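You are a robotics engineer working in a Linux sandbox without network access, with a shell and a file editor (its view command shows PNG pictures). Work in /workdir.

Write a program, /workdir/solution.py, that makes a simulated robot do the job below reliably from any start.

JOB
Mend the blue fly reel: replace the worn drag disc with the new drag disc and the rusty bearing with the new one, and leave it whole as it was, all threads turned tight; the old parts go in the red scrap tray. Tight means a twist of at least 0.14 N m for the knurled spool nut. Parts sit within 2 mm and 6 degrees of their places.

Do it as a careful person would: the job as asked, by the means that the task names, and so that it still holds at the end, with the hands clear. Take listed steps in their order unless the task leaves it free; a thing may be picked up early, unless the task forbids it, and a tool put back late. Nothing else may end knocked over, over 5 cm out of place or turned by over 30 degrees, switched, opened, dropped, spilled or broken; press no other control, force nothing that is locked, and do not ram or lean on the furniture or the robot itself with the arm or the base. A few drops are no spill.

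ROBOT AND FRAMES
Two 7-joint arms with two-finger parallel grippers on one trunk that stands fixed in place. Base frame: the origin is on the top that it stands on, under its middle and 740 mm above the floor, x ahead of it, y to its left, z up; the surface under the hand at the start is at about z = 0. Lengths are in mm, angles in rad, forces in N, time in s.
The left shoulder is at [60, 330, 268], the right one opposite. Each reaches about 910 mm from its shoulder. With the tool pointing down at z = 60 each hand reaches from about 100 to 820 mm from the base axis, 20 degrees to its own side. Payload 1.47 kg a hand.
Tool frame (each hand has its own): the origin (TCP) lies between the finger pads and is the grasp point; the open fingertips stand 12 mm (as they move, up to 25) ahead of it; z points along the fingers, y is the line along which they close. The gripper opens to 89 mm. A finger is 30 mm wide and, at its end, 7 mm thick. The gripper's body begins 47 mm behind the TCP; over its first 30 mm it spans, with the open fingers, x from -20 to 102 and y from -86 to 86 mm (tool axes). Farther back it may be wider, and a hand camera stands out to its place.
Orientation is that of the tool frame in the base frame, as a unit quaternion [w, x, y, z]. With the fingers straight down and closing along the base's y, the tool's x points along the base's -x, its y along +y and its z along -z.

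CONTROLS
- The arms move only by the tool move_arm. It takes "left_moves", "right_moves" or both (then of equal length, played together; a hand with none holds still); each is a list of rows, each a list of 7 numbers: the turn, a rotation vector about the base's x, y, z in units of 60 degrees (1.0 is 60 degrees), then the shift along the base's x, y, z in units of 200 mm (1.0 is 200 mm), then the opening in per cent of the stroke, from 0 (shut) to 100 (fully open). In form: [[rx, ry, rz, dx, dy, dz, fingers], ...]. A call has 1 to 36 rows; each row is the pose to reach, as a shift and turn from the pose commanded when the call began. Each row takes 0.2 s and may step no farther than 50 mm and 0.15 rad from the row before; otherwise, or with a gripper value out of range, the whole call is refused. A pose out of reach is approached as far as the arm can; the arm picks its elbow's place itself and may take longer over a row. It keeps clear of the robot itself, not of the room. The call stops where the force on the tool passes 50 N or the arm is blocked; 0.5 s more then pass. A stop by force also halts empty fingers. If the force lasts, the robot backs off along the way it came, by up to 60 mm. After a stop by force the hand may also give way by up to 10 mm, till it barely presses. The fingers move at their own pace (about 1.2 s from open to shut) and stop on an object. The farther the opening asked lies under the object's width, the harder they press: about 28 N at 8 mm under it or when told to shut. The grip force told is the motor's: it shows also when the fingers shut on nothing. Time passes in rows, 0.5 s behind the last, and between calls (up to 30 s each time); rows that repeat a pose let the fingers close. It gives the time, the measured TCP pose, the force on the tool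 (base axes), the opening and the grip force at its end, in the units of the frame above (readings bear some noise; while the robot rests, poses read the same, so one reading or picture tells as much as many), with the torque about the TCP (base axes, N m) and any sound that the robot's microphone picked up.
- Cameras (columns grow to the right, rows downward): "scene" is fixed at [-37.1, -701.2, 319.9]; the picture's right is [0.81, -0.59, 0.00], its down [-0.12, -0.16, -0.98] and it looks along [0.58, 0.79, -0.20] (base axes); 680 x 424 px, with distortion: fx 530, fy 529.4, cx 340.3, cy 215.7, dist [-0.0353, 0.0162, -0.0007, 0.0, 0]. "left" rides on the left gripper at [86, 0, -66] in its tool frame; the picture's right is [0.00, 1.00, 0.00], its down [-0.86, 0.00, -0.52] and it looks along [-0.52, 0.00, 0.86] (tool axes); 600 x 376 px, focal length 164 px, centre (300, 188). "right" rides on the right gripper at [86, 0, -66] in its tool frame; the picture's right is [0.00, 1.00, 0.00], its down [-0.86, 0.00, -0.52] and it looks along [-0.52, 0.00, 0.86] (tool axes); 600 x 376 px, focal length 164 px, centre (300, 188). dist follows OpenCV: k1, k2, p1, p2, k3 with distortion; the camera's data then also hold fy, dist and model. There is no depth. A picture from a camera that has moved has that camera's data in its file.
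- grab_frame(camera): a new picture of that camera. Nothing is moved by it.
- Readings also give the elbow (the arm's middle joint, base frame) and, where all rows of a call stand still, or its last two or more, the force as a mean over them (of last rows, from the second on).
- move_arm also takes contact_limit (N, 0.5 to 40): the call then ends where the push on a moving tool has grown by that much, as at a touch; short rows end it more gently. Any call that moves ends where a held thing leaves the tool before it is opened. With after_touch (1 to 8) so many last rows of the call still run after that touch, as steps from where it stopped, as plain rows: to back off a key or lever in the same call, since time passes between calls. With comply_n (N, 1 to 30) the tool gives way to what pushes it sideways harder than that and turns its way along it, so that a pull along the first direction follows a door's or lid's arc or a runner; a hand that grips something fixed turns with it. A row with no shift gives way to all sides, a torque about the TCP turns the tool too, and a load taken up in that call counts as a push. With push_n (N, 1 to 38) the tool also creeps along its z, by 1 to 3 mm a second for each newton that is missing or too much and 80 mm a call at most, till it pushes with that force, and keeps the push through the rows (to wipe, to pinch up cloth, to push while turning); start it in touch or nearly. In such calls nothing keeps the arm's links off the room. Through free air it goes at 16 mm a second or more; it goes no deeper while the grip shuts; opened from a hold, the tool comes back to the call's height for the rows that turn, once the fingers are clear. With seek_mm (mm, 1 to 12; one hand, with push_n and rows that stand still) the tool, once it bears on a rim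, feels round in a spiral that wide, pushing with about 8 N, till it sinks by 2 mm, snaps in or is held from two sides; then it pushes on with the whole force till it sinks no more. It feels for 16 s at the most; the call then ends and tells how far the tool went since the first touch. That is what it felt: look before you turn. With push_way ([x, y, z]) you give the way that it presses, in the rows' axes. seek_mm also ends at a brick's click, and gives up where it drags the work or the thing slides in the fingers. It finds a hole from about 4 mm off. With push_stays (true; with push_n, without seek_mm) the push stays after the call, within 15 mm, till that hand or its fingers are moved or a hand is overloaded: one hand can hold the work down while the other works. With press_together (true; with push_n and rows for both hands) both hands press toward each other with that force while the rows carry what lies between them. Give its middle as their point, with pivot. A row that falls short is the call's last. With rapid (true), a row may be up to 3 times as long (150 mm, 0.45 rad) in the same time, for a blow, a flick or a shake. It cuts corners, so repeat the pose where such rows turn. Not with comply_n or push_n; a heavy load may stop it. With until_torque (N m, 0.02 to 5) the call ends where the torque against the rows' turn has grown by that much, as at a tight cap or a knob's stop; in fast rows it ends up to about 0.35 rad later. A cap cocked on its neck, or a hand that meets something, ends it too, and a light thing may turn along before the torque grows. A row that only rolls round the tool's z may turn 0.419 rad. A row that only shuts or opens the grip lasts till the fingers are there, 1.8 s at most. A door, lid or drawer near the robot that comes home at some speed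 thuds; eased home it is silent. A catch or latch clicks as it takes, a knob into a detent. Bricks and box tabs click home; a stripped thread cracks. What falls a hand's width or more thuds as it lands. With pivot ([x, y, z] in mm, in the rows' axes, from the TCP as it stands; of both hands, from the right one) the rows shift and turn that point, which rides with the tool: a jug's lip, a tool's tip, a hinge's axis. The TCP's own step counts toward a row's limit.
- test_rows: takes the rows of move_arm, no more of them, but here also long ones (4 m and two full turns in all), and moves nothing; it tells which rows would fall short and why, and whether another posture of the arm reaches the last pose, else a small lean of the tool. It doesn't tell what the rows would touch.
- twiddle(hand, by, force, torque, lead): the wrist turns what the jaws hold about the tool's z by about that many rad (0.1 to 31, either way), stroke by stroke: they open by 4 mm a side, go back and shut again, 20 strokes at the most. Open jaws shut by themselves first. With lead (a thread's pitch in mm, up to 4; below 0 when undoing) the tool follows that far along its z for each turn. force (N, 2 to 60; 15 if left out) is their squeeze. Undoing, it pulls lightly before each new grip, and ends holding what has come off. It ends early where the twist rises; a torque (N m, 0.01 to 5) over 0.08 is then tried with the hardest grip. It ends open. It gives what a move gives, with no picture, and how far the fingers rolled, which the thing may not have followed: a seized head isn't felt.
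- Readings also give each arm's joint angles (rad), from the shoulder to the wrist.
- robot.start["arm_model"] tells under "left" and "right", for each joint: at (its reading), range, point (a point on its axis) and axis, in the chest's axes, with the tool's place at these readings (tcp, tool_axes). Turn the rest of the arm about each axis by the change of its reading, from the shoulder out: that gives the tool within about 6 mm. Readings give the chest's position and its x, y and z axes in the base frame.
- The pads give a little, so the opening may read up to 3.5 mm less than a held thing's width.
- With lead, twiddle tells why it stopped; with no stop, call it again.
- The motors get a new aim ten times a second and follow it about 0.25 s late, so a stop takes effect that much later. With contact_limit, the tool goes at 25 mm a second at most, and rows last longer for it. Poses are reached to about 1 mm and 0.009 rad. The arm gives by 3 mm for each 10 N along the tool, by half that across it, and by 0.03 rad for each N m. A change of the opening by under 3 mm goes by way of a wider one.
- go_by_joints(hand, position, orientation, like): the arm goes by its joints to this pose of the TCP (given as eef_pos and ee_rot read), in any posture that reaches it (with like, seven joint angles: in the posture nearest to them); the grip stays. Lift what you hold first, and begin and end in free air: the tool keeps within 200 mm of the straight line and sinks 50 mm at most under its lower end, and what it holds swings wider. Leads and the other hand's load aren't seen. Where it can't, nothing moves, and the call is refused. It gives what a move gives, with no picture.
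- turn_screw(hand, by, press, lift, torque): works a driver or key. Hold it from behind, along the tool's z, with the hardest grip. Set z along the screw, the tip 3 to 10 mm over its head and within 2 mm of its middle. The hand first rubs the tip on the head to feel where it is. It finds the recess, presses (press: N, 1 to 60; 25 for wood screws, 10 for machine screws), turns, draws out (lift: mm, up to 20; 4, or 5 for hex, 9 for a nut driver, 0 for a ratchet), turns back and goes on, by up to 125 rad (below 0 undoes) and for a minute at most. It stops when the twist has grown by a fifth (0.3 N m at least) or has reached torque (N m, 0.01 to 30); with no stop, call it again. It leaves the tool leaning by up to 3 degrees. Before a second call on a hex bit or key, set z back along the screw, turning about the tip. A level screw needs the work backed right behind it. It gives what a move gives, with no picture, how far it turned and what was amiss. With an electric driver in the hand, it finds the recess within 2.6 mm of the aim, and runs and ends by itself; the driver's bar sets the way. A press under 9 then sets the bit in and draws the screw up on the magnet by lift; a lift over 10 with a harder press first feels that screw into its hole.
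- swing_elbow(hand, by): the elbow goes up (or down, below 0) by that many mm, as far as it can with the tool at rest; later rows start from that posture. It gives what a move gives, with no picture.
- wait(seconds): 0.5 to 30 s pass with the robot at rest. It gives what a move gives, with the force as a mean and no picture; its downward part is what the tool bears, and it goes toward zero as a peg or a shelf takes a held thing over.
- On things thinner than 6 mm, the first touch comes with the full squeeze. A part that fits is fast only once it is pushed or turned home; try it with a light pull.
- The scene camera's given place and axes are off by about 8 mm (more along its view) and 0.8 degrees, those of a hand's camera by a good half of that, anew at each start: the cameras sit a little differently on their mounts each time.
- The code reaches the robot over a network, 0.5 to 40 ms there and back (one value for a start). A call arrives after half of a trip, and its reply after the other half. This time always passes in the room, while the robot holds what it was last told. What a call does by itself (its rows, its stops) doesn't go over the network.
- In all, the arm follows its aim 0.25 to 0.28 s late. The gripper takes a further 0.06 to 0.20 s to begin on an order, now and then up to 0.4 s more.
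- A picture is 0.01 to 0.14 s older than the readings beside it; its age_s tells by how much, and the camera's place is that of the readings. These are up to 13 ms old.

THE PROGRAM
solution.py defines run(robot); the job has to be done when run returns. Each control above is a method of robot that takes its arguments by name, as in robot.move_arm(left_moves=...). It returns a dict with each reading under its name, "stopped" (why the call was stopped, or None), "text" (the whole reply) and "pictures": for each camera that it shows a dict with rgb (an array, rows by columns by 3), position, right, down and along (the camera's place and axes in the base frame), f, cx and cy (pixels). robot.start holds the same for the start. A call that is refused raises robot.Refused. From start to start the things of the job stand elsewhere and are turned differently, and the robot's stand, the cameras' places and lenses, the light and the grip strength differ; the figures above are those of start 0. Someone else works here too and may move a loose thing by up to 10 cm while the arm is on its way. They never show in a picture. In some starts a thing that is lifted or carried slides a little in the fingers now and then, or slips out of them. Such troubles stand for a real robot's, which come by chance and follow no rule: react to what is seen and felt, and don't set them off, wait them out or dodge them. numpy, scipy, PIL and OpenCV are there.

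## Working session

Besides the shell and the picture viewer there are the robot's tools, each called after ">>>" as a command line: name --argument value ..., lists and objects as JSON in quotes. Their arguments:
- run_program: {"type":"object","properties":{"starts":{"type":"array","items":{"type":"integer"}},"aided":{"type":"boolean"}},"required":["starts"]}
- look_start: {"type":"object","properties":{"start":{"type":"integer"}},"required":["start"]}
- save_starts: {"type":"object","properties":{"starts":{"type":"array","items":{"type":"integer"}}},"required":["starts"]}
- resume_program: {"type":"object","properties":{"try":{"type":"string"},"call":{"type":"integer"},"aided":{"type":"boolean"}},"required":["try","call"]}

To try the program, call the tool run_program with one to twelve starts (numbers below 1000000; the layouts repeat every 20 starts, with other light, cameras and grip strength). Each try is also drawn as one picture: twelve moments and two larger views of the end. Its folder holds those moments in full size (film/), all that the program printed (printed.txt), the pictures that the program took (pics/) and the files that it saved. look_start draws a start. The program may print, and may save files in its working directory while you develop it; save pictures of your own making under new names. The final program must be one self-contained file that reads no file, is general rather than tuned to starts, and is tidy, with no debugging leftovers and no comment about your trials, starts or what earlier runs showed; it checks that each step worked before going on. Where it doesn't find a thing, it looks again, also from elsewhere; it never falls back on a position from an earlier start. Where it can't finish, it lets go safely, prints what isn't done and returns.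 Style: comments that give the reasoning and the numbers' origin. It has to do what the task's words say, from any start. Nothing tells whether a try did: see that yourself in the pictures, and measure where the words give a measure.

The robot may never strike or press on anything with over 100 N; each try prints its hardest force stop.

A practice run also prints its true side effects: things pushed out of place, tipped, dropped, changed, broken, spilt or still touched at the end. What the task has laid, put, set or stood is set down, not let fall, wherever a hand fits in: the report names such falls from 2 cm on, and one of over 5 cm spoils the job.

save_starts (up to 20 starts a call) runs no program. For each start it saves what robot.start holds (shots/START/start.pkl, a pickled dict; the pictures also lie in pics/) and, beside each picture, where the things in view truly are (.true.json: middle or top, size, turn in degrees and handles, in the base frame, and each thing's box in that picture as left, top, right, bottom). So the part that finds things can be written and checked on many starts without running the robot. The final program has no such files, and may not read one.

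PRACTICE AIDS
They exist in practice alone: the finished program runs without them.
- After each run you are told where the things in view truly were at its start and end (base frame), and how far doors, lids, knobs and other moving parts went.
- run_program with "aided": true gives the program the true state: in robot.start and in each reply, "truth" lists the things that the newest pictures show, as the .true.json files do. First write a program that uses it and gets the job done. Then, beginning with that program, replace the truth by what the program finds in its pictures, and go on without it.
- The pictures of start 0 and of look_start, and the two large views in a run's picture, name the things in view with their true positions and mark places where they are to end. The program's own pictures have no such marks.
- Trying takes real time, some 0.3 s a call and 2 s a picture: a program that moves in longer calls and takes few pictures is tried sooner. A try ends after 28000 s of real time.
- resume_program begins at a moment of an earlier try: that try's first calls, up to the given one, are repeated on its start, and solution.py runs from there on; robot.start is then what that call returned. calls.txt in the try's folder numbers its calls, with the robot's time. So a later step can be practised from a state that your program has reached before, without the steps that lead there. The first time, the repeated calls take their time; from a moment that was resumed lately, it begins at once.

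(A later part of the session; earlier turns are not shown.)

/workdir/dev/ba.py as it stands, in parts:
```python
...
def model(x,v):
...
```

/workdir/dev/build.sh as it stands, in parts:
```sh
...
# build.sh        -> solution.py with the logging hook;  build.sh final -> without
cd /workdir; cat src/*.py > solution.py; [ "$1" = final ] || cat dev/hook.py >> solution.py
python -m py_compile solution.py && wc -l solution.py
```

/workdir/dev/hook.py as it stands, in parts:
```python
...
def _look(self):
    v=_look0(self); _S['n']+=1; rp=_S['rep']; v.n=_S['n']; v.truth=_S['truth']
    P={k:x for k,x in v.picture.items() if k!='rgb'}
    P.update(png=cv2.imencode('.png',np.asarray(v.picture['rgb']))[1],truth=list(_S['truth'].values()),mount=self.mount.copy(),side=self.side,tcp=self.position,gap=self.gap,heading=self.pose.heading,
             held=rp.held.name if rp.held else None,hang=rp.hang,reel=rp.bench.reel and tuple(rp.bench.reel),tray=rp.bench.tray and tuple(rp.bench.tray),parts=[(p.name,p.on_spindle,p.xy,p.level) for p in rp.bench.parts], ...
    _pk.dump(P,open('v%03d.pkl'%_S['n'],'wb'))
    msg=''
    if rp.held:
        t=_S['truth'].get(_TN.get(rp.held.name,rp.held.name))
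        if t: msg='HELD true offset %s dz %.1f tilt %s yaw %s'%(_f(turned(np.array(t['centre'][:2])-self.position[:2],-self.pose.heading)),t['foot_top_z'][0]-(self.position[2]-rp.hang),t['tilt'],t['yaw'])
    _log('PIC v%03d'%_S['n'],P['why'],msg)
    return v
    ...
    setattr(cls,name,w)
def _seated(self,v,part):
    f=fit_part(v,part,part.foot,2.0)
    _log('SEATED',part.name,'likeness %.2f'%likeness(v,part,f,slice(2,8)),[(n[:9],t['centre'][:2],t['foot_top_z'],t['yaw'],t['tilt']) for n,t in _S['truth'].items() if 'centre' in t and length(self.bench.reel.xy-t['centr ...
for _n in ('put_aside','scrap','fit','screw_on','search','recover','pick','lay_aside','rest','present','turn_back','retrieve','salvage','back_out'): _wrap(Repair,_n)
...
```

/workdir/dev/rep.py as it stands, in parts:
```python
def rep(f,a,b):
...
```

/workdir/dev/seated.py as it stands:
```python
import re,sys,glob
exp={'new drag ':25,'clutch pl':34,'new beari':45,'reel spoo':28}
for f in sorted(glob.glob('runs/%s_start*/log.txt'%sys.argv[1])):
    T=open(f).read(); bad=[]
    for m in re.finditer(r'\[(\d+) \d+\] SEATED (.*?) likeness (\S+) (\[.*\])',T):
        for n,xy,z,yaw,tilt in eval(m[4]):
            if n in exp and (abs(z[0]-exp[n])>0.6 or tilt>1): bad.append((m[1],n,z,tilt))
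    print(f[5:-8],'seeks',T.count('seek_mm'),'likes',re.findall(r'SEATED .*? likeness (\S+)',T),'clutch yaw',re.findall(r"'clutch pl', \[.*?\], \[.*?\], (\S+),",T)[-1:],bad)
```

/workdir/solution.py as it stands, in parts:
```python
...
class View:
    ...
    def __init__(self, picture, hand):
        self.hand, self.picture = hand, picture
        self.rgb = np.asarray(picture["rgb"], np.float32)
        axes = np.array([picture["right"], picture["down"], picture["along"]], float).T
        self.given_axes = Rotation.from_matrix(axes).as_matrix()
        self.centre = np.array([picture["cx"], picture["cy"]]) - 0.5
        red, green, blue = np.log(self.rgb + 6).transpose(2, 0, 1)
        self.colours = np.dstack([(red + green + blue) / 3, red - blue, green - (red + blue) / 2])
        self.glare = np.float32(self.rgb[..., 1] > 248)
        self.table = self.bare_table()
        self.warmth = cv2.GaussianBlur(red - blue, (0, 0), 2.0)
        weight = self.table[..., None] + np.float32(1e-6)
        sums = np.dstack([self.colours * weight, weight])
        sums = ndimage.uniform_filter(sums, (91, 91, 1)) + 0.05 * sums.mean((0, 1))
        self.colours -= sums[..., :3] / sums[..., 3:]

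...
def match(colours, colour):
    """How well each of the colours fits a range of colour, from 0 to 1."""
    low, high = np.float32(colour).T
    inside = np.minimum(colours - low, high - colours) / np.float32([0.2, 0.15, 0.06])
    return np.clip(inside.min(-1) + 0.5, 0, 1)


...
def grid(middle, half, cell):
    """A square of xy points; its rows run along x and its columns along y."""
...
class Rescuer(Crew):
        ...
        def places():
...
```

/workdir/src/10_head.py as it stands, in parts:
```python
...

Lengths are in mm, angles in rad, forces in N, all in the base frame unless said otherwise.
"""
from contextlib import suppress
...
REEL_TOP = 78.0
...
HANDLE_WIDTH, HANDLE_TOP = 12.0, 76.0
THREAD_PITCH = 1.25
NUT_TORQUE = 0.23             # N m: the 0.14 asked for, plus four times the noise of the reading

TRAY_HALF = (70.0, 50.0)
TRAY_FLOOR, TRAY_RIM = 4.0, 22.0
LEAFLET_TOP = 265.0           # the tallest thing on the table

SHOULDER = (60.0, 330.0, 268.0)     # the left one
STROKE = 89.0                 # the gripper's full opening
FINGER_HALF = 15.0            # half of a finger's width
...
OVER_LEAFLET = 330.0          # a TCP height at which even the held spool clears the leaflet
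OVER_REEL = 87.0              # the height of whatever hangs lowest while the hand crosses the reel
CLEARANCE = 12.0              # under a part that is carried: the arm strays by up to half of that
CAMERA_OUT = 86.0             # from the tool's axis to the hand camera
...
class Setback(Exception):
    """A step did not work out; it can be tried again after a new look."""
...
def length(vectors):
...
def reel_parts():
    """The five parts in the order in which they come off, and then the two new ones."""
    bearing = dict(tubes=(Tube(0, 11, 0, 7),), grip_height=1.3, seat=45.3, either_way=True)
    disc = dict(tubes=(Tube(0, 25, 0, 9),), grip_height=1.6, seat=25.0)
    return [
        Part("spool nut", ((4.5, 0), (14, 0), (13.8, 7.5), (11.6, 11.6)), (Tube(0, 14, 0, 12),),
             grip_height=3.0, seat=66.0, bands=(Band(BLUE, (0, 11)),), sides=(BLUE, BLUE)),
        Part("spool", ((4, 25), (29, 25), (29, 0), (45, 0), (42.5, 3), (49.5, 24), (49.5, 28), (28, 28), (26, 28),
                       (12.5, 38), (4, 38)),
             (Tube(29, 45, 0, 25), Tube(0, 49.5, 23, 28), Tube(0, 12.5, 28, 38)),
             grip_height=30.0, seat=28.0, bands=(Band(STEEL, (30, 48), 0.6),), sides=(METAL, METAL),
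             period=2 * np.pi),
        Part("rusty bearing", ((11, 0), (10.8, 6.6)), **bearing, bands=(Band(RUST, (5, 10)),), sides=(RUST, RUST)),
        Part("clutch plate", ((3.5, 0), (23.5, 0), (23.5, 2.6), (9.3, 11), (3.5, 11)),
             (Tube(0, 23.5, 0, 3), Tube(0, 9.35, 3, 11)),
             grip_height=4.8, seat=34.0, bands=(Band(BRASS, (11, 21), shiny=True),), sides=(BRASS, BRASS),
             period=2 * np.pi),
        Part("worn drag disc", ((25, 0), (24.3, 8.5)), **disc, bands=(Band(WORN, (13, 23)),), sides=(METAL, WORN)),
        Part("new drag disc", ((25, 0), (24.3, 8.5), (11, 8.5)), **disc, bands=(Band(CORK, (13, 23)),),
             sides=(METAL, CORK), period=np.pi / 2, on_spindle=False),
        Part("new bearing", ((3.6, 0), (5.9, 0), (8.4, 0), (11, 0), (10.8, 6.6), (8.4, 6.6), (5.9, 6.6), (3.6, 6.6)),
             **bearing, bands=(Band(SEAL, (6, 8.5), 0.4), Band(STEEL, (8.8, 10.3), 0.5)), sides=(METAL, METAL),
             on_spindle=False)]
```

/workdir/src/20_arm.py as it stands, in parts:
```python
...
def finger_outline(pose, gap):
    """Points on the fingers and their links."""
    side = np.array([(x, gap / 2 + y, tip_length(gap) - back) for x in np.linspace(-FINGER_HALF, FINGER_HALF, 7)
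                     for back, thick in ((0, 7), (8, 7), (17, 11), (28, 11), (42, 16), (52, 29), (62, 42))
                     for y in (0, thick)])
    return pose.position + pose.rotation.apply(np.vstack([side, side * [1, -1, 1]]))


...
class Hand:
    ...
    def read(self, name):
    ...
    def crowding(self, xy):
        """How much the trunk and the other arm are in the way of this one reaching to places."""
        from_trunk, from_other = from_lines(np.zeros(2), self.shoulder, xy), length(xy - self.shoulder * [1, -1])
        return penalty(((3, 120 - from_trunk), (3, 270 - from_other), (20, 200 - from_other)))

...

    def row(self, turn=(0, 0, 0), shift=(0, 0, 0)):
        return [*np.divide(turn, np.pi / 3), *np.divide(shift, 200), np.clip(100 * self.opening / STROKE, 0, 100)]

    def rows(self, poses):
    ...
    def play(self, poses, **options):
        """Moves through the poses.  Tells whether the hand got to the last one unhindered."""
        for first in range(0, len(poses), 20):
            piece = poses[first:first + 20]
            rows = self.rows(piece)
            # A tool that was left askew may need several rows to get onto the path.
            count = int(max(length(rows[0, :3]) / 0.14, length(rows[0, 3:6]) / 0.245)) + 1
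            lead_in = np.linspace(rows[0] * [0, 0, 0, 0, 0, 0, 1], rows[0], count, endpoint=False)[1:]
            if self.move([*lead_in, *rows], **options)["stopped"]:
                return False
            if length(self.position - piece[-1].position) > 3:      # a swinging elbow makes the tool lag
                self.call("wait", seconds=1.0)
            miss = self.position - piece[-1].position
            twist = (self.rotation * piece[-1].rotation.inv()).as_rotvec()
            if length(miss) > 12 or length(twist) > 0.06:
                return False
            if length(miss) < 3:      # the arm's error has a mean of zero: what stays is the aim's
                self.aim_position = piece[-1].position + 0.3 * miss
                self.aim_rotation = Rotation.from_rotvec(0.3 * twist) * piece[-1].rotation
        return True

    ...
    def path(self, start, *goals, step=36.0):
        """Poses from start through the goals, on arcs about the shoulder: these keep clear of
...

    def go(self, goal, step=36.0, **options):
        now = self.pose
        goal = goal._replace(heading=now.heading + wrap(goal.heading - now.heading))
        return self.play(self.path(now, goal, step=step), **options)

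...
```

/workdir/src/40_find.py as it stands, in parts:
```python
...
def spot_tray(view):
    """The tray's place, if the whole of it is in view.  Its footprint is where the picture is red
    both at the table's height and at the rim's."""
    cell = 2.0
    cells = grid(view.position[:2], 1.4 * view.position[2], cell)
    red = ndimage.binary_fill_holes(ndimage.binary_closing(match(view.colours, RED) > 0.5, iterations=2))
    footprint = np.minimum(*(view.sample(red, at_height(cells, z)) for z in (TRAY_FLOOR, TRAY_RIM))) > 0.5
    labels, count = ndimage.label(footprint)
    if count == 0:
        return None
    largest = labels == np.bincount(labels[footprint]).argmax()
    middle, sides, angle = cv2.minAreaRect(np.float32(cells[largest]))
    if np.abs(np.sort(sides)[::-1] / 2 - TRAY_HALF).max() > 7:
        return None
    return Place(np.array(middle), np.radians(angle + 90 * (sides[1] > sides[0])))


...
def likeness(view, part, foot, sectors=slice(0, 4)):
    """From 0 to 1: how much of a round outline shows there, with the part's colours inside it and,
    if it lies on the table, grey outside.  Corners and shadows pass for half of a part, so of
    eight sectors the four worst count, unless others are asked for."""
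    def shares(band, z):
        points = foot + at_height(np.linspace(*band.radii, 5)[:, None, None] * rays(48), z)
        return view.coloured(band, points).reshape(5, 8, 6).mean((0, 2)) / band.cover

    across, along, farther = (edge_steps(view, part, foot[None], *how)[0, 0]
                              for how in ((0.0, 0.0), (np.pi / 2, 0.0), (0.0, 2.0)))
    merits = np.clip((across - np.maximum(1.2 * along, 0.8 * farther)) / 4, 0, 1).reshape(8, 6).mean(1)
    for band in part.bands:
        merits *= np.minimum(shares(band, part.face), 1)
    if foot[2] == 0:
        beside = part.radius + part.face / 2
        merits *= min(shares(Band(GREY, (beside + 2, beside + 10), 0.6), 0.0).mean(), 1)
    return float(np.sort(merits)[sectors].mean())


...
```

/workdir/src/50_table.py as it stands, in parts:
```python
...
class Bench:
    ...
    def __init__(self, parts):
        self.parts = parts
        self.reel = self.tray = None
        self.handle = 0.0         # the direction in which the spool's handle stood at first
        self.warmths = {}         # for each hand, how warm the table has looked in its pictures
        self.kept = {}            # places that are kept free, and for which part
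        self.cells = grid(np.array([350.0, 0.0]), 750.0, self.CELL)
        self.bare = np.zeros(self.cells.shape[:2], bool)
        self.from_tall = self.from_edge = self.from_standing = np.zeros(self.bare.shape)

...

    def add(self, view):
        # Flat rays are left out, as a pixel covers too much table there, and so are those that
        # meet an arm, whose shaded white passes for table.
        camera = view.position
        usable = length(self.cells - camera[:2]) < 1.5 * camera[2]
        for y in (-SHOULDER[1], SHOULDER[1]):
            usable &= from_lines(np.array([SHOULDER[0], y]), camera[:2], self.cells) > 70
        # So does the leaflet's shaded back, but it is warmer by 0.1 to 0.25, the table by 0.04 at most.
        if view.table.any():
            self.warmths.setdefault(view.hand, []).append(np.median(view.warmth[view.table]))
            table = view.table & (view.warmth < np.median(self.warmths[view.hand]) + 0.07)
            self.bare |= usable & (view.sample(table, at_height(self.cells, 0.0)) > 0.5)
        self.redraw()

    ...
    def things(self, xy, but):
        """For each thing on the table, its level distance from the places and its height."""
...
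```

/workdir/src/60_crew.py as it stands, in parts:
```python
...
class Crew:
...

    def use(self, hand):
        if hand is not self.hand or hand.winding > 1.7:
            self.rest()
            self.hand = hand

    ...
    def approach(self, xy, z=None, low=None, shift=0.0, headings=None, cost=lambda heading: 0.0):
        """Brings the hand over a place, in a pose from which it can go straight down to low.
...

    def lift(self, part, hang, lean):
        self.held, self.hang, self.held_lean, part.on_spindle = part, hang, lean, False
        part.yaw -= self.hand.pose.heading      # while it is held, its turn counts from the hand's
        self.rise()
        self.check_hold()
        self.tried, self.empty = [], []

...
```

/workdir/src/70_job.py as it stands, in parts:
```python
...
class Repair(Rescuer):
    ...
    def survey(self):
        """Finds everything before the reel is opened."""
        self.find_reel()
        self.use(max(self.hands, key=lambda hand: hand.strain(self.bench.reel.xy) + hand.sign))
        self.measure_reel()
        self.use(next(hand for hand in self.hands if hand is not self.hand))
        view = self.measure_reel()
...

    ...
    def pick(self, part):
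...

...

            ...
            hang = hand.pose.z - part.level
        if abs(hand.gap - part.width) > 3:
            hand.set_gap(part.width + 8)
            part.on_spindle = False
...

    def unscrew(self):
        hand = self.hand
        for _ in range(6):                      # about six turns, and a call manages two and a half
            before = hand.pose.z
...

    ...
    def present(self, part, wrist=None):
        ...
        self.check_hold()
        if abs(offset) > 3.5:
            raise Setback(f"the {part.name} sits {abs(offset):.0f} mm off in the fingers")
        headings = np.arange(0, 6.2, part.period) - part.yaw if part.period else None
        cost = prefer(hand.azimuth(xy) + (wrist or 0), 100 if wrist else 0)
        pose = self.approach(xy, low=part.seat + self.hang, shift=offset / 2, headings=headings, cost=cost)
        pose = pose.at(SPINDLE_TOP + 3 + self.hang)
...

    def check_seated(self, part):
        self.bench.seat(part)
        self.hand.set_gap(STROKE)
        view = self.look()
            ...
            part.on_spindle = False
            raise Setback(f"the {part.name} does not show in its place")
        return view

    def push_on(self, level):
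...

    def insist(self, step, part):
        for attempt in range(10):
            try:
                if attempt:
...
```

>>> run_program --starts '[400,402,403,405,407,408,409,412,415,416,418,419]' --aided true

```text
start 400: the program ran to its end; ended at 1075 s after 464 calls; force stops 0; side effects: none; picture: runs/040_start400/film.png
truly, at the start (base frame, mm): new drag disc middle [364.0, -241.0, 5.0], turned -158.0 degrees; new bearing middle [354.0, 125.0, 4.0], turned -43.0 degrees; reel spool middle [348.0, 0.0, 52.0], turned -90.0 degrees; knurled spool nut middle [348.0, 0.0, 72.0], turned -90.0 degrees; red scrap tray top [448.0, 300.0, 4.0], turned -93.0 degrees; scrap tray middle [448.0, 300.0, 11.0], turned -93.0 degrees; reel leaflet middle [598.0, -26.0, 133.0], turned -80.0 degrees
truly, at the end (base frame, mm): new drag disc middle [348.0, 0.0, 30.0], turned -179.0 degrees; clutch plate middle [348.0, 0.0, 40.0], turned -90.0 degrees; new bearing middle [348.0, 0.0, 49.0], turned -43.0 degrees; reel spool middle [348.0, 1.0, 52.0], turned -92.0 degrees; knurled spool nut middle [348.0, 0.0, 72.0], turned -162.0 degrees; worn drag disc middle [450.0, 318.0, 9.0], turned -77.0 degrees; rusty bearing middle [448.0, 266.0, 8.0], turned -75.0 degrees; red scrap tray top [448.0, 300.0, 4.0], turned -93.0 degrees
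Trying again: the new drag disc has left the fingers.
The reel is mended and the old parts are in the tray.

start 402: the program ran to its end; ended at 973 s after 365 calls; force stops 0; side effects: none; picture: runs/040_start402/film.png
truly, at the start (base frame, mm): new drag disc middle [197.0, -309.0, 5.0], turned -26.0 degrees; new bearing middle [12.0, -176.0, 4.0], turned -146.0 degrees; reel spool middle [198.0, -100.0, 52.0], turned -90.0 degrees; knurled spool nut middle [198.0, -100.0, 72.0], turned -90.0 degrees; red scrap tray top [298.0, 200.0, 4.0], turned -93.0 degrees; reel leaflet middle [479.0, -121.0, 133.0], turned -93.0 degrees; reel oil bottle middle [528.0, -620.0, 48.0], turned -90.0 degrees; reel cleaner bottle middle [548.0, -710.0, 70.0], turned -90.0 degrees; scrap tray middle [298.0, 200.0, 11.0], turned -93.0 degrees
truly, at the end (base frame, mm): reel spool middle [198.0, -100.0, 52.0], turned -89.0 degrees; knurled spool nut middle [198.0, -100.0, 72.0], turned -37.0 degrees; worn drag disc middle [299.0, 217.0, 9.0], turned 60.0 degrees; rusty bearing middle [296.0, 167.0, 8.0], turned -180.0 degrees; red scrap tray top [298.0, 200.0, 4.0], turned -93.0 degrees
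The reel is mended and the old parts are in the tray.

start 403: the program ran to its end; ended at 1112 s after 386 calls; force stops 0; side effects: none; picture: runs/040_start403/film.png
truly, at the start (base frame, mm): new drag disc middle [19.0, -103.0, 5.0], turned -53.0 degrees; new bearing middle [57.0, -206.0, 4.0], turned -110.0 degrees; reel spool middle [148.0, 0.0, 52.0], turned -90.0 degrees; knurled spool nut middle [148.0, 0.0, 72.0], turned -90.0 degrees; red scrap tray top [248.0, 300.0, 4.0], turned -93.0 degrees; reel leaflet middle [416.0, -17.0, 133.0], turned -101.0 degrees; scrap tray middle [248.0, 300.0, 11.0], turned -93.0 degrees
truly, at the end (base frame, mm): reel spool middle [148.0, 0.0, 52.0], turned -90.0 degrees; knurled spool nut middle [148.0, 0.0, 72.0], turned -73.0 degrees; worn drag disc middle [250.0, 316.0, 9.0], turned -79.0 degrees; rusty bearing middle [245.0, 266.0, 8.0], turned 0.0 degrees; red scrap tray top [248.0, 300.0, 4.0], turned -93.0 degrees
The reel is mended and the old parts are in the tray.

start 405: the program ran to its end; ended at 816 s after 304 calls; force stops 0; side effects: none; picture: runs/040_start405/film.png
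truly, at the start (base frame, mm): new drag disc middle [158.0, -33.0, 5.0], turned -132.0 degrees; new bearing middle [283.0, -166.0, 4.0], turned 69.0 degrees; reel spool middle [298.0, 0.0, 52.0], turned -90.0 degrees; knurled spool nut middle [298.0, 0.0, 72.0], turned -90.0 degrees; red scrap tray top [398.0, 300.0, 4.0], turned -93.0 degrees; reel leaflet middle [524.0, -162.0, 133.0], turned -97.0 degrees; scrap tray middle [398.0, 300.0, 11.0], turned -93.0 degrees
truly, at the end (base frame, mm): new drag disc middle [298.0, 0.0, 30.0], turned -91.0 degrees; clutch plate middle [298.0, 0.0, 40.0], turned -90.0 degrees; new bearing middle [298.0, 0.0, 49.0], turned 70.0 degrees; reel spool middle [298.0, 0.0, 52.0], turned -89.0 degrees; knurled spool nut middle [298.0, 0.0, 72.0], turned 29.0 degrees; worn drag disc middle [397.0, 316.0, 9.0], turned -77.0 degrees; rusty bearing middle [398.0, 266.0, 8.0], turned -75.0 degrees; red scrap tray top [398.0, 300.0, 4.0], turned -93.0 degrees
The reel is mended and the old parts are in the tray.

start 407: the program ran to its end; ended at 1207 s after 612 calls; force stops 0; side effects: none; picture: runs/040_start407/film.png
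truly, at the start (base frame, mm): new drag disc middle [692.0, -156.0, 5.0], turned -63.0 degrees; new bearing middle [682.0, 201.0, 4.0], turned 44.0 degrees; reel spool middle [500.0, 48.0, 52.0], turned 0.0 degrees; knurled spool nut middle [500.0, 48.0, 72.0], turned 0.0 degrees; red scrap tray top [200.0, 148.0, 4.0], turned -3.0 degrees; reel leaflet middle [529.0, 353.0, 133.0], turned -1.0 degrees; scrap tray middle [200.0, 148.0, 11.0], turned -3.0 degrees
truly, at the end (base frame, mm): new drag disc middle [500.0, 48.0, 30.0], turned -90.0 degrees; new bearing middle [500.0, 48.0, 49.0], turned 65.0 degrees; reel spool middle [500.0, 48.0, 52.0], turned -1.0 degrees; knurled spool nut middle [500.0, 48.0, 72.0], turned 43.0 degrees; worn drag disc middle [184.0, 151.0, 9.0], turned 0.0 degrees; rusty bearing middle [233.0, 147.0, 8.0], turned 91.0 degrees; red scrap tray top [200.0, 148.0, 4.0], turned -3.0 degrees; reel leaflet middle [529.0, 353.0, 133.0], turned -1.0 degrees
Trying again: the spool nut has left the fingers.
Trying again: the fingers did not close on the spool.
The reel is mended and the old parts are in the tray.

start 408: the program ran to its end; ended at 874 s after 318 calls; force stops 0; side effects: none; picture: runs/040_start408/film.png
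truly, at the start (base frame, mm): new drag disc middle [322.0, -434.0, 5.0], turned -130.0 degrees; new bearing middle [317.0, -343.0, 4.0], turned 56.0 degrees; reel spool middle [248.0, -100.0, 52.0], turned -90.0 degrees; knurled spool nut middle [248.0, -100.0, 72.0], turned -90.0 degrees; red scrap tray top [348.0, 200.0, 4.0], turned -93.0 degrees; reel leaflet middle [510.0, -114.0, 133.0], turned -90.0 degrees; reel oil bottle middle [578.0, -620.0, 48.0], turned -90.0 degrees; reel cleaner bottle middle [598.0, -710.0, 70.0], turned -90.0 degrees; scrap tray middle [348.0, 200.0, 11.0], turned -93.0 degrees
truly, at the end (base frame, mm): reel spool middle [248.0, -100.0, 52.0], turned -90.0 degrees; knurled spool nut middle [248.0, -100.0, 72.0], turned -61.0 degrees; worn drag disc middle [349.0, 217.0, 9.0], turned 90.0 degrees; rusty bearing middle [347.0, 166.0, 8.0], turned 0.0 degrees; red scrap tray top [348.0, 200.0, 4.0], turned -93.0 degrees
The reel is mended and the old parts are in the tray.

start 409: the program ran to its end; ended at 883 s after 324 calls; force stops 0; side effects: none; picture: runs/040_start409/film.png
truly, at the start (base frame, mm): new drag disc middle [536.0, -94.0, 5.0], turned -89.0 degrees; new bearing middle [735.0, -30.0, 4.0], turned -24.0 degrees; reel spool middle [500.0, 48.0, 52.0], turned 0.0 degrees; knurled spool nut middle [500.0, 48.0, 72.0], turned 0.0 degrees; red scrap tray top [200.0, 148.0, 4.0], turned -3.0 degrees; reel leaflet middle [425.0, 336.0, 133.0], turned 2.0 degrees; scrap tray middle [200.0, 148.0, 11.0], turned -3.0 degrees
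truly, at the end (base frame, mm): new drag disc middle [500.0, 48.0, 30.0], turned -90.0 degrees; new bearing middle [500.0, 48.0, 49.0], turned -18.0 degrees; reel spool middle [500.0, 48.0, 52.0], turned 1.0 degrees; knurled spool nut middle [500.0, 48.0, 72.0], turned 45.0 degrees; worn drag disc middle [182.0, 150.0, 9.0], turned -42.0 degrees; rusty bearing middle [234.0, 147.0, 8.0], turned -90.0 degrees; red scrap tray top [200.0, 148.0, 4.0], turned -3.0 degrees; reel leaflet middle [425.0, 336.0, 133.0], turned 2.0 degrees
The reel is mended and the old parts are in the tray.

start 412: the program ran to its end; ended at 835 s after 317 calls; force stops 0; side effects: none; picture: runs/040_start412/film.png
truly, at the start (base frame, mm): new drag disc middle [199.0, -222.0, 5.0], turned -25.0 degrees; new bearing middle [347.0, -189.0, 4.0], turned 65.0 degrees; reel spool middle [248.0, -50.0, 52.0], turned -90.0 degrees; knurled spool nut middle [248.0, -50.0, 72.0], turned -90.0 degrees; red scrap tray top [348.0, 250.0, 4.0], turned -93.0 degrees; reel leaflet middle [554.0, -131.0, 133.0], turned -91.0 degrees; scrap tray middle [348.0, 250.0, 11.0], turned -93.0 degrees
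truly, at the end (base frame, mm): new drag disc middle [248.0, -50.0, 30.0], turned 1.0 degrees; clutch plate middle [248.0, -50.0, 40.0], turned -90.0 degrees; new bearing middle [248.0, -50.0, 49.0], turned 66.0 degrees; reel spool middle [248.0, -50.0, 52.0], turned -89.0 degrees; knurled spool nut middle [248.0, -50.0, 72.0], turned -29.0 degrees; worn drag disc middle [351.0, 268.0, 9.0], turned -121.0 degrees; rusty bearing middle [349.0, 216.0, 8.0], turned -76.0 degrees; red scrap tray top [348.0, 250.0, 4.0], turned -93.0 degrees
The reel is mended and the old parts are in the tray.

start 415: the program ran to its end; ended at 1047 s after 385 calls; force stops 0; side effects: none; picture: runs/040_start415/film.png
truly, at the start (base frame, mm): new drag disc middle [420.0, -309.0, 5.0], turned -50.0 degrees; new bearing middle [450.0, -232.0, 4.0], turned 90.0 degrees; reel spool middle [298.0, -100.0, 52.0], turned -90.0 degrees; knurled spool nut middle [298.0, -100.0, 72.0], turned -90.0 degrees; red scrap tray top [398.0, 200.0, 4.0], turned -93.0 degrees; scrap tray middle [398.0, 200.0, 11.0], turned -93.0 degrees; reel leaflet middle [596.0, -151.0, 133.0], turned -88.0 degrees; reel oil bottle middle [628.0, -620.0, 48.0], turned -90.0 degrees
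truly, at the end (base frame, mm): reel spool middle [298.0, -100.0, 52.0], turned -89.0 degrees; knurled spool nut middle [298.0, -100.0, 72.0], turned -61.0 degrees; worn drag disc middle [400.0, 217.0, 9.0], turned -29.0 degrees; rusty bearing middle [397.0, 168.0, 8.0], turned 0.0 degrees; red scrap tray top [398.0, 200.0, 4.0], turned -93.0 degrees
Trying again: the fingers did not close on the new bearing.
The reel is mended and the old parts are in the tray.

start 416: the program ran to its end; ended at 1402 s after 623 calls; force stops 0; side effects: none; picture: runs/040_start416/film.png
truly, at the start (base frame, mm): new drag disc middle [259.0, -218.0, 5.0], turned 1.0 degrees; new bearing middle [447.0, -222.0, 4.0], turned 113.0 degrees; reel spool middle [298.0, -50.0, 52.0], turned -90.0 degrees; knurled spool nut middle [298.0, -50.0, 72.0], turned -90.0 degrees; red scrap tray top [398.0, 250.0, 4.0], turned -93.0 degrees; reel leaflet middle [606.0, -21.0, 133.0], turned -88.0 degrees; scrap tray middle [398.0, 250.0, 11.0], turned -93.0 degrees
truly, at the end (base frame, mm): reel spool middle [298.0, -50.0, 52.0], turned -89.0 degrees; knurled spool nut middle [298.0, -50.0, 72.0], turned -61.0 degrees; worn drag disc middle [402.0, 267.0, 9.0], turned -90.0 degrees; rusty bearing middle [397.0, 216.0, 8.0], turned -10.0 degrees; red scrap tray top [398.0, 250.0, 4.0], turned -93.0 degrees
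Trying again: the clutch plate has left the fingers.
Trying again: the clutch plate has left the fingers.
Trying again: the spool has left the fingers.
Trying again: the fingers did not close on the spool.
The reel is mended and the old parts are in the tray.

start 418: the program ran to its end; ended at 1406 s after 592 calls; force stops 0; side effects: none; picture: runs/040_start418/film.png
truly, at the start (base frame, mm): new drag disc middle [30.0, -135.0, 5.0], turned 3.0 degrees; new bearing middle [215.0, -99.0, 4.0], turned -77.0 degrees; reel spool middle [198.0, 50.0, 52.0], turned -90.0 degrees; knurled spool nut middle [198.0, 50.0, 72.0], turned -90.0 degrees; red scrap tray top [298.0, 350.0, 4.0], turned -93.0 degrees; reel leaflet middle [446.0, -48.0, 133.0], turned -101.0 degrees; scrap tray middle [298.0, 350.0, 11.0], turned -93.0 degrees
truly, at the end (base frame, mm): reel spool middle [198.0, 50.0, 52.0], turned -90.0 degrees; knurled spool nut middle [198.0, 50.0, 72.0], turned 63.0 degrees; worn drag disc middle [295.0, 332.0, 9.0], turned 0.0 degrees; rusty bearing middle [299.0, 383.0, 8.0], turned -166.0 degrees; red scrap tray top [298.0, 350.0, 4.0], turned -93.0 degrees
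Trying again: the spool has left the fingers.
Trying again: the clutch plate has left the fingers.
Trying again: the clutch plate has left the fingers.
The reel is mended and the old parts are in the tray.

start 419: the program ran to its end; ended at 873 s after 342 calls; force stops 0; side effects: none; picture: runs/040_start419/film.png
truly, at the start (base frame, mm): new drag disc middle [292.0, -300.0, 5.0], turned -70.0 degrees; new bearing middle [154.0, -187.0, 4.0], turned -7.0 degrees; reel spool middle [248.0, -150.0, 52.0], turned -90.0 degrees; knurled spool nut middle [248.0, -150.0, 72.0], turned -90.0 degrees; red scrap tray top [348.0, 150.0, 4.0], turned -93.0 degrees; reel leaflet middle [524.0, -126.0, 133.0], turned -92.0 degrees; scrap tray middle [348.0, 150.0, 11.0], turned -93.0 degrees
truly, at the end (base frame, mm): reel spool middle [248.0, -150.0, 52.0], turned -90.0 degrees; knurled spool nut middle [248.0, -150.0, 72.0], turned 60.0 degrees; worn drag disc middle [349.0, 166.0, 9.0], turned -90.0 degrees; rusty bearing middle [349.0, 116.0, 8.0], turned -180.0 degrees; red scrap tray top [348.0, 150.0, 4.0], turned -93.0 degrees
The reel is mended and the old parts are in the tray.
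```

```bash
cd /workdir && python dev/seated.py 040; cat dev/rl; dev/rl 040.407 | cut -c1-200 | head -40; echo; dev/rl 040.416 | cut -c1-200 | head -50
```

```text
040_start400 seeks 0 likes ['0.92', '0.65', '0.93', '0.75'] clutch yaw ['-90.0'] []
040_start402 seeks 0 likes ['0.97', '0.83', '0.87', '0.92'] clutch yaw ['-90.0'] []
040_start403 seeks 2 likes ['0.89', '0.49', '0.69', '0.83'] clutch yaw ['-90.0'] []
040_start405 seeks 0 likes ['1.00', '0.97', '0.75', '0.80'] clutch yaw ['-90.0'] []
040_start407 seeks 0 likes ['0.89', '0.78', '0.75', '0.93'] clutch yaw ['0.0'] []
040_start408 seeks 0 likes ['0.94', '0.84', '0.78', '0.94'] clutch yaw ['-90.0'] []
040_start409 seeks 1 likes ['0.93', '0.89', '0.56', '0.94'] clutch yaw ['0.0'] []
040_start412 seeks 0 likes ['0.86', '0.59', '0.86', '0.51'] clutch yaw ['-90.0'] []
040_start415 seeks 1 likes ['0.92', '0.75', '0.89', '0.95'] clutch yaw ['-90.0'] []
040_start416 seeks 0 likes ['0.93', '0.83', '0.58', '0.85'] clutch yaw ['-89.0'] []
040_start418 seeks 0 likes ['0.97', '0.69', '0.86', '0.98'] clutch yaw ['-127.0'] []
040_start419 seeks 1 likes ['0.99', '0.59', '0.93', '0.94'] clutch yaw ['-90.0'] []
#!/bin/sh
# compact rescue log
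for r in "$@"; do echo "== $r"; grep -E "DROP|LIE|GRIP #|!! salvage|!! lay|!! pick" /workdir/runs/$(echo $r | sed 's/\./_start/')/log.txt | sed -E 's/^\[([0-9]+) [0-9]+\]/\1/; s/\.0\b//g; s/ cpu.*//; s/LIE .* case/ L/; s/ at \[[^]]*\]//; s/Setback//; s/, /,/g; s/merit/m/; s/the fingers //' | cut -c1-125; done
== 040.407
62 !! lay_aside ('the spool nut has left the fingers')
92  L 0 n6 m 0.74 [370.3,105.8,5.1] tilt 1 dir -99 TRUE [371,106,6] t0 err 1
120  L 1 n6 m 0.72 [370.3,106.1,5.3] tilt 2 dir -51 TRUE [371,106,6] t0 err 0.9
488 !! pick ('did not close on the spool')
516  L 2 n6 m 0.55 [469.1,-184,15.2] tilt 1 dir -53 TRUE [469,-184,24] t0 err 1.3
544  L 3 n6 m 0.55 [469.3,-184.1,15.2] tilt 2 dir 170 TRUE [469,-184,24] t0 err 1.2

== 040.416
236  L 0 n6 m 0.51 [312.3,-27.5,46.2] tilt 158 dir 55 TRUE [313,-26,43] t158 err 0.7
239 GRIP #0 m -106 (best -106) [309.8,-31,68.5] h55 rel 110 lean -30 -> 66 w47 clear 0.7
283  L 1 n6 m 0.84 [330.1,-265.4,1.2] tilt 0 dir 134 TRUE [330,-265,6] t0 err 0.7
327  L 2 n6 m 0.81 [326.3,-190.5,0.9] tilt 0 dir -97 TRUE [326,-190,6] t0 err 1.1
355  L 3 n6 m 0.82 [326,-190.3,1] tilt 1 dir -48 TRUE [326,-190,6] t0 err 0.9
459  L 4 n6 m 0.50 [171.7,-71.2,15.6] tilt 2 dir -48 TRUE [172,-71,24] t0 err 1.7
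487  L 5 n6 m 0.54 [172.3,-71.7,14.8] tilt 2 dir 147 TRUE [172,-71,24] t0 err 0.9
500 !! pick ('did not close on the spool')
528  L 6 n6 m 0.48 [168.2,15.3,15.6] tilt 1 dir -27 TRUE [168,17,24] t0 err 2.5
556  L 7 n6 m 0.52 [168.4,15.5,15.1] tilt 1 dir 58 TRUE [168,17,24] t0 err 1.8
```

```bash
cd /workdir && cp -r src dev/old/src_040 && python - <<'E'
import sys; sys.path.insert(0,'dev')
from rep import *
H='src/10_head.py'
rep(H,'''Lengths are in mm, angles in rad, forces in N, all in the base frame unless said otherwise.
''','''Lengths are in mm, angles in rad, forces in N, all in the base frame unless said otherwise.  Poses,
routes, grips and places to lay a part are chosen by penalties, whose weights only rank the wishes:
small for comfort, large for what keeps the robot off other things.
''')
rep(H,'''THREAD_PITCH = 1.25
''','''THREAD_PITCH = 1.25           # M8, as the spindle is 8 mm thick
''')
rep(H,'''TRAY_HALF = (70.0, 50.0)
''','''# The other things, measured in pictures.
TRAY_HALF = (70.0, 50.0)
''')
rep(H,'''SHOULDER = (60.0, 330.0, 268.0)     # the left one
''','''# The robot, from its description and its arm model.
SHOULDER = (60.0, 330.0, 268.0)     # the left one
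''')
rep(H,'''OVER_REEL = 87.0              # the height of whatever hangs lowest while the hand crosses the reel
''','''OVER_REEL = REEL_TOP + 9.0    # the height of whatever hangs lowest while the hand crosses the reel
''')
rep(H,'''    """The five parts in the order in which they come off, and then the two new ones."""
''','''    """The five parts in the order in which they come off, and then the two new ones.  Their sizes
    are measured in pictures, and each seat is the top of what lies under it in the stack."""
''')
A='src/20_arm.py'
rep(A,'''    """Points on the fingers and their links."""
''','''    """Points on the fingers and their links, which grow thicker from the tips back."""
''')
rep(A,'''        """How much the trunk and the other arm are in the way of this one reaching to places."""
''','''        """How much the trunk and the other arm are in the way of this one reaching to places: the
        hand needs about 100 mm round its axis, and each of those has its own thickness."""
''')
rep(A,'''    def row(self, turn=(0, 0, 0), shift=(0, 0, 0)):
''','''    def row(self, turn=(0, 0, 0), shift=(0, 0, 0)):
        """A row in the robot's units: 60 degrees, 200 mm, and per cent of the stroke."""
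''')
rep(A,'''            # A tool that was left askew may need several rows to get onto the path.
''','''            # A tool that was left askew may need several rows (0.15 rad, 50 mm) to get onto the path.
''')
rep(A,'''            if length(miss) > 12 or length(twist) > 0.06:
''','''            if length(miss) > 12 or length(twist) > 0.06:           # far beyond the arm's own error
''')
rep(A,'''    def go(self, goal, step=36.0, **options):
''','''    def go(self, goal, step=36.0, **options):
        """Moves to a pose nearby, by so many mm a row.  Tells whether the hand got there."""
''')
V='src/30_view.py'
rep(V,'''        self.centre = np.array([picture["cx"], picture["cy"]]) - 0.5
        red, green, blue = np.log(self.rgb + 6).transpose(2, 0, 1)
''','''        self.centre = np.array([picture["cx"], picture["cy"]]) - 0.5        # OpenCV counts from a pixel's middle
        red, green, blue = np.log(self.rgb + 6).transpose(2, 0, 1)          # the 6 calms the grain in the dark
''')
rep(V,'''    """How well each of the colours fits a range of colour, from 0 to 1."""
''','''    """How well each of the colours fits a range of colour, from 0 to 1.  The range's ends are as
    soft as the grain is strong."""
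''')
F='src/40_find.py'
rep(F,'''    if np.abs(np.sort(sides)[::-1] / 2 - TRAY_HALF).max() > 7:
''','''    if np.abs(np.sort(sides)[::-1] / 2 - TRAY_HALF).max() > 7:      # two pixels, from high up
''')
rep(F,'''    merits = np.clip((across - np.maximum(1.2 * along''','''    # A true outline has a greater step across it than along it or two pixels farther out.
    merits = np.clip((across - np.maximum(1.2 * along''')
T='src/50_table.py'
rep(T,'''    def add(self, view):
''','''    def add(self, view):
        """Notes where a picture shows bare table."""
''')
rep(T,'''        self.cells = grid(np.array([350.0, 0.0]), 750.0, self.CELL)
''','''        self.cells = grid(np.array([350.0, 0.0]), 750.0, self.CELL)     # all that the hands reach ahead
''')
C='src/60_crew.py'
rep(C,'''    def use(self, hand):
''','''    def use(self, hand):
        """Makes a hand the working one.  An arm that has wound past a quarter turn is rested first."""
''')
rep(C,'''    def lift(self, part, hang, lean):
''','''    def lift(self, part, hang, lean):
        """Takes up a part that the fingers have shut on, and checks that it came along."""
''')
J='src/70_job.py'
rep(J,'''        """Finds everything before the reel is opened."""
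''','''        """Finds everything before the reel is opened.  The hand that suits the reel better is
        calibrated last, as it starts the work."""
''')
rep(J,'''        if abs(hand.gap - part.width) > 3:
''','''        if abs(hand.gap - part.width) > 3:      # more than the pads give
''')
rep(J,'''    def unscrew(self):
''','''    def unscrew(self):
        """Turns the nut off, and ends holding it."""
''')
rep(J,'''        if abs(offset) > 3.5:
''','''        if abs(offset) > 3.5:                   # a hole is found from about 4 mm off
''')
rep(J,'''        pose = self.approach(xy, low=part.seat + self.hang, shift=offset / 2''','''        # The picture is no surer than the grip was, so half of the offset is made up for.
        pose = self.approach(xy, low=part.seat + self.hang, shift=offset / 2''')
rep(J,'''    def check_seated(self, part):
''','''    def check_seated(self, part):
        """Looks whether a part has stayed on its seat, now that the fingers are clear."""
''')
rep(J,'''    def insist(self, step, part):
''','''    def insist(self, step, part):
        """Does a step, and after a setback puts things right and does it again."""
''')
rep(J,'''            raise Setback(f"the {part.name} does not show in its place")
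        return view
''','''            raise Setback(f"the {part.name} does not show in its place")
''')
rep('dev/hook.py','''def _seated(self,v,part):
''','''def _seated(self,v,part):
    v=_S['view']
''')
rep('dev/hook.py','''v.n=_S['n']; v.truth''','''_S['view']=v; v.n=_S['n']; v.truth''')
E
dev/build.sh final; awk 'length>120' src/*.py
python - <<'E'
import ast,re
s=open('/workdir/solution.py').read(); t=ast.parse(s)
names=[n.name for n in ast.walk(t) if isinstance(n,(ast.FunctionDef,ast.ClassDef))]+[x.id for n in t.body if isinstance(n,ast.Assign) for tg in n.targets for x in ast.walk(tg) if isinstance(x,ast.Name)]
print('unused:',[n for n in set(names) if len(re.findall(r'\b'+n+r'\b',s))<2])
print(re.findall(r'.*\b(?:truth|open\(|pickle|layout|trial|start \d).*',s))
E
dev/build.sh
```

```text
1980 solution.py
unused: ['__post_init__']
[]
2111 solution.py
```

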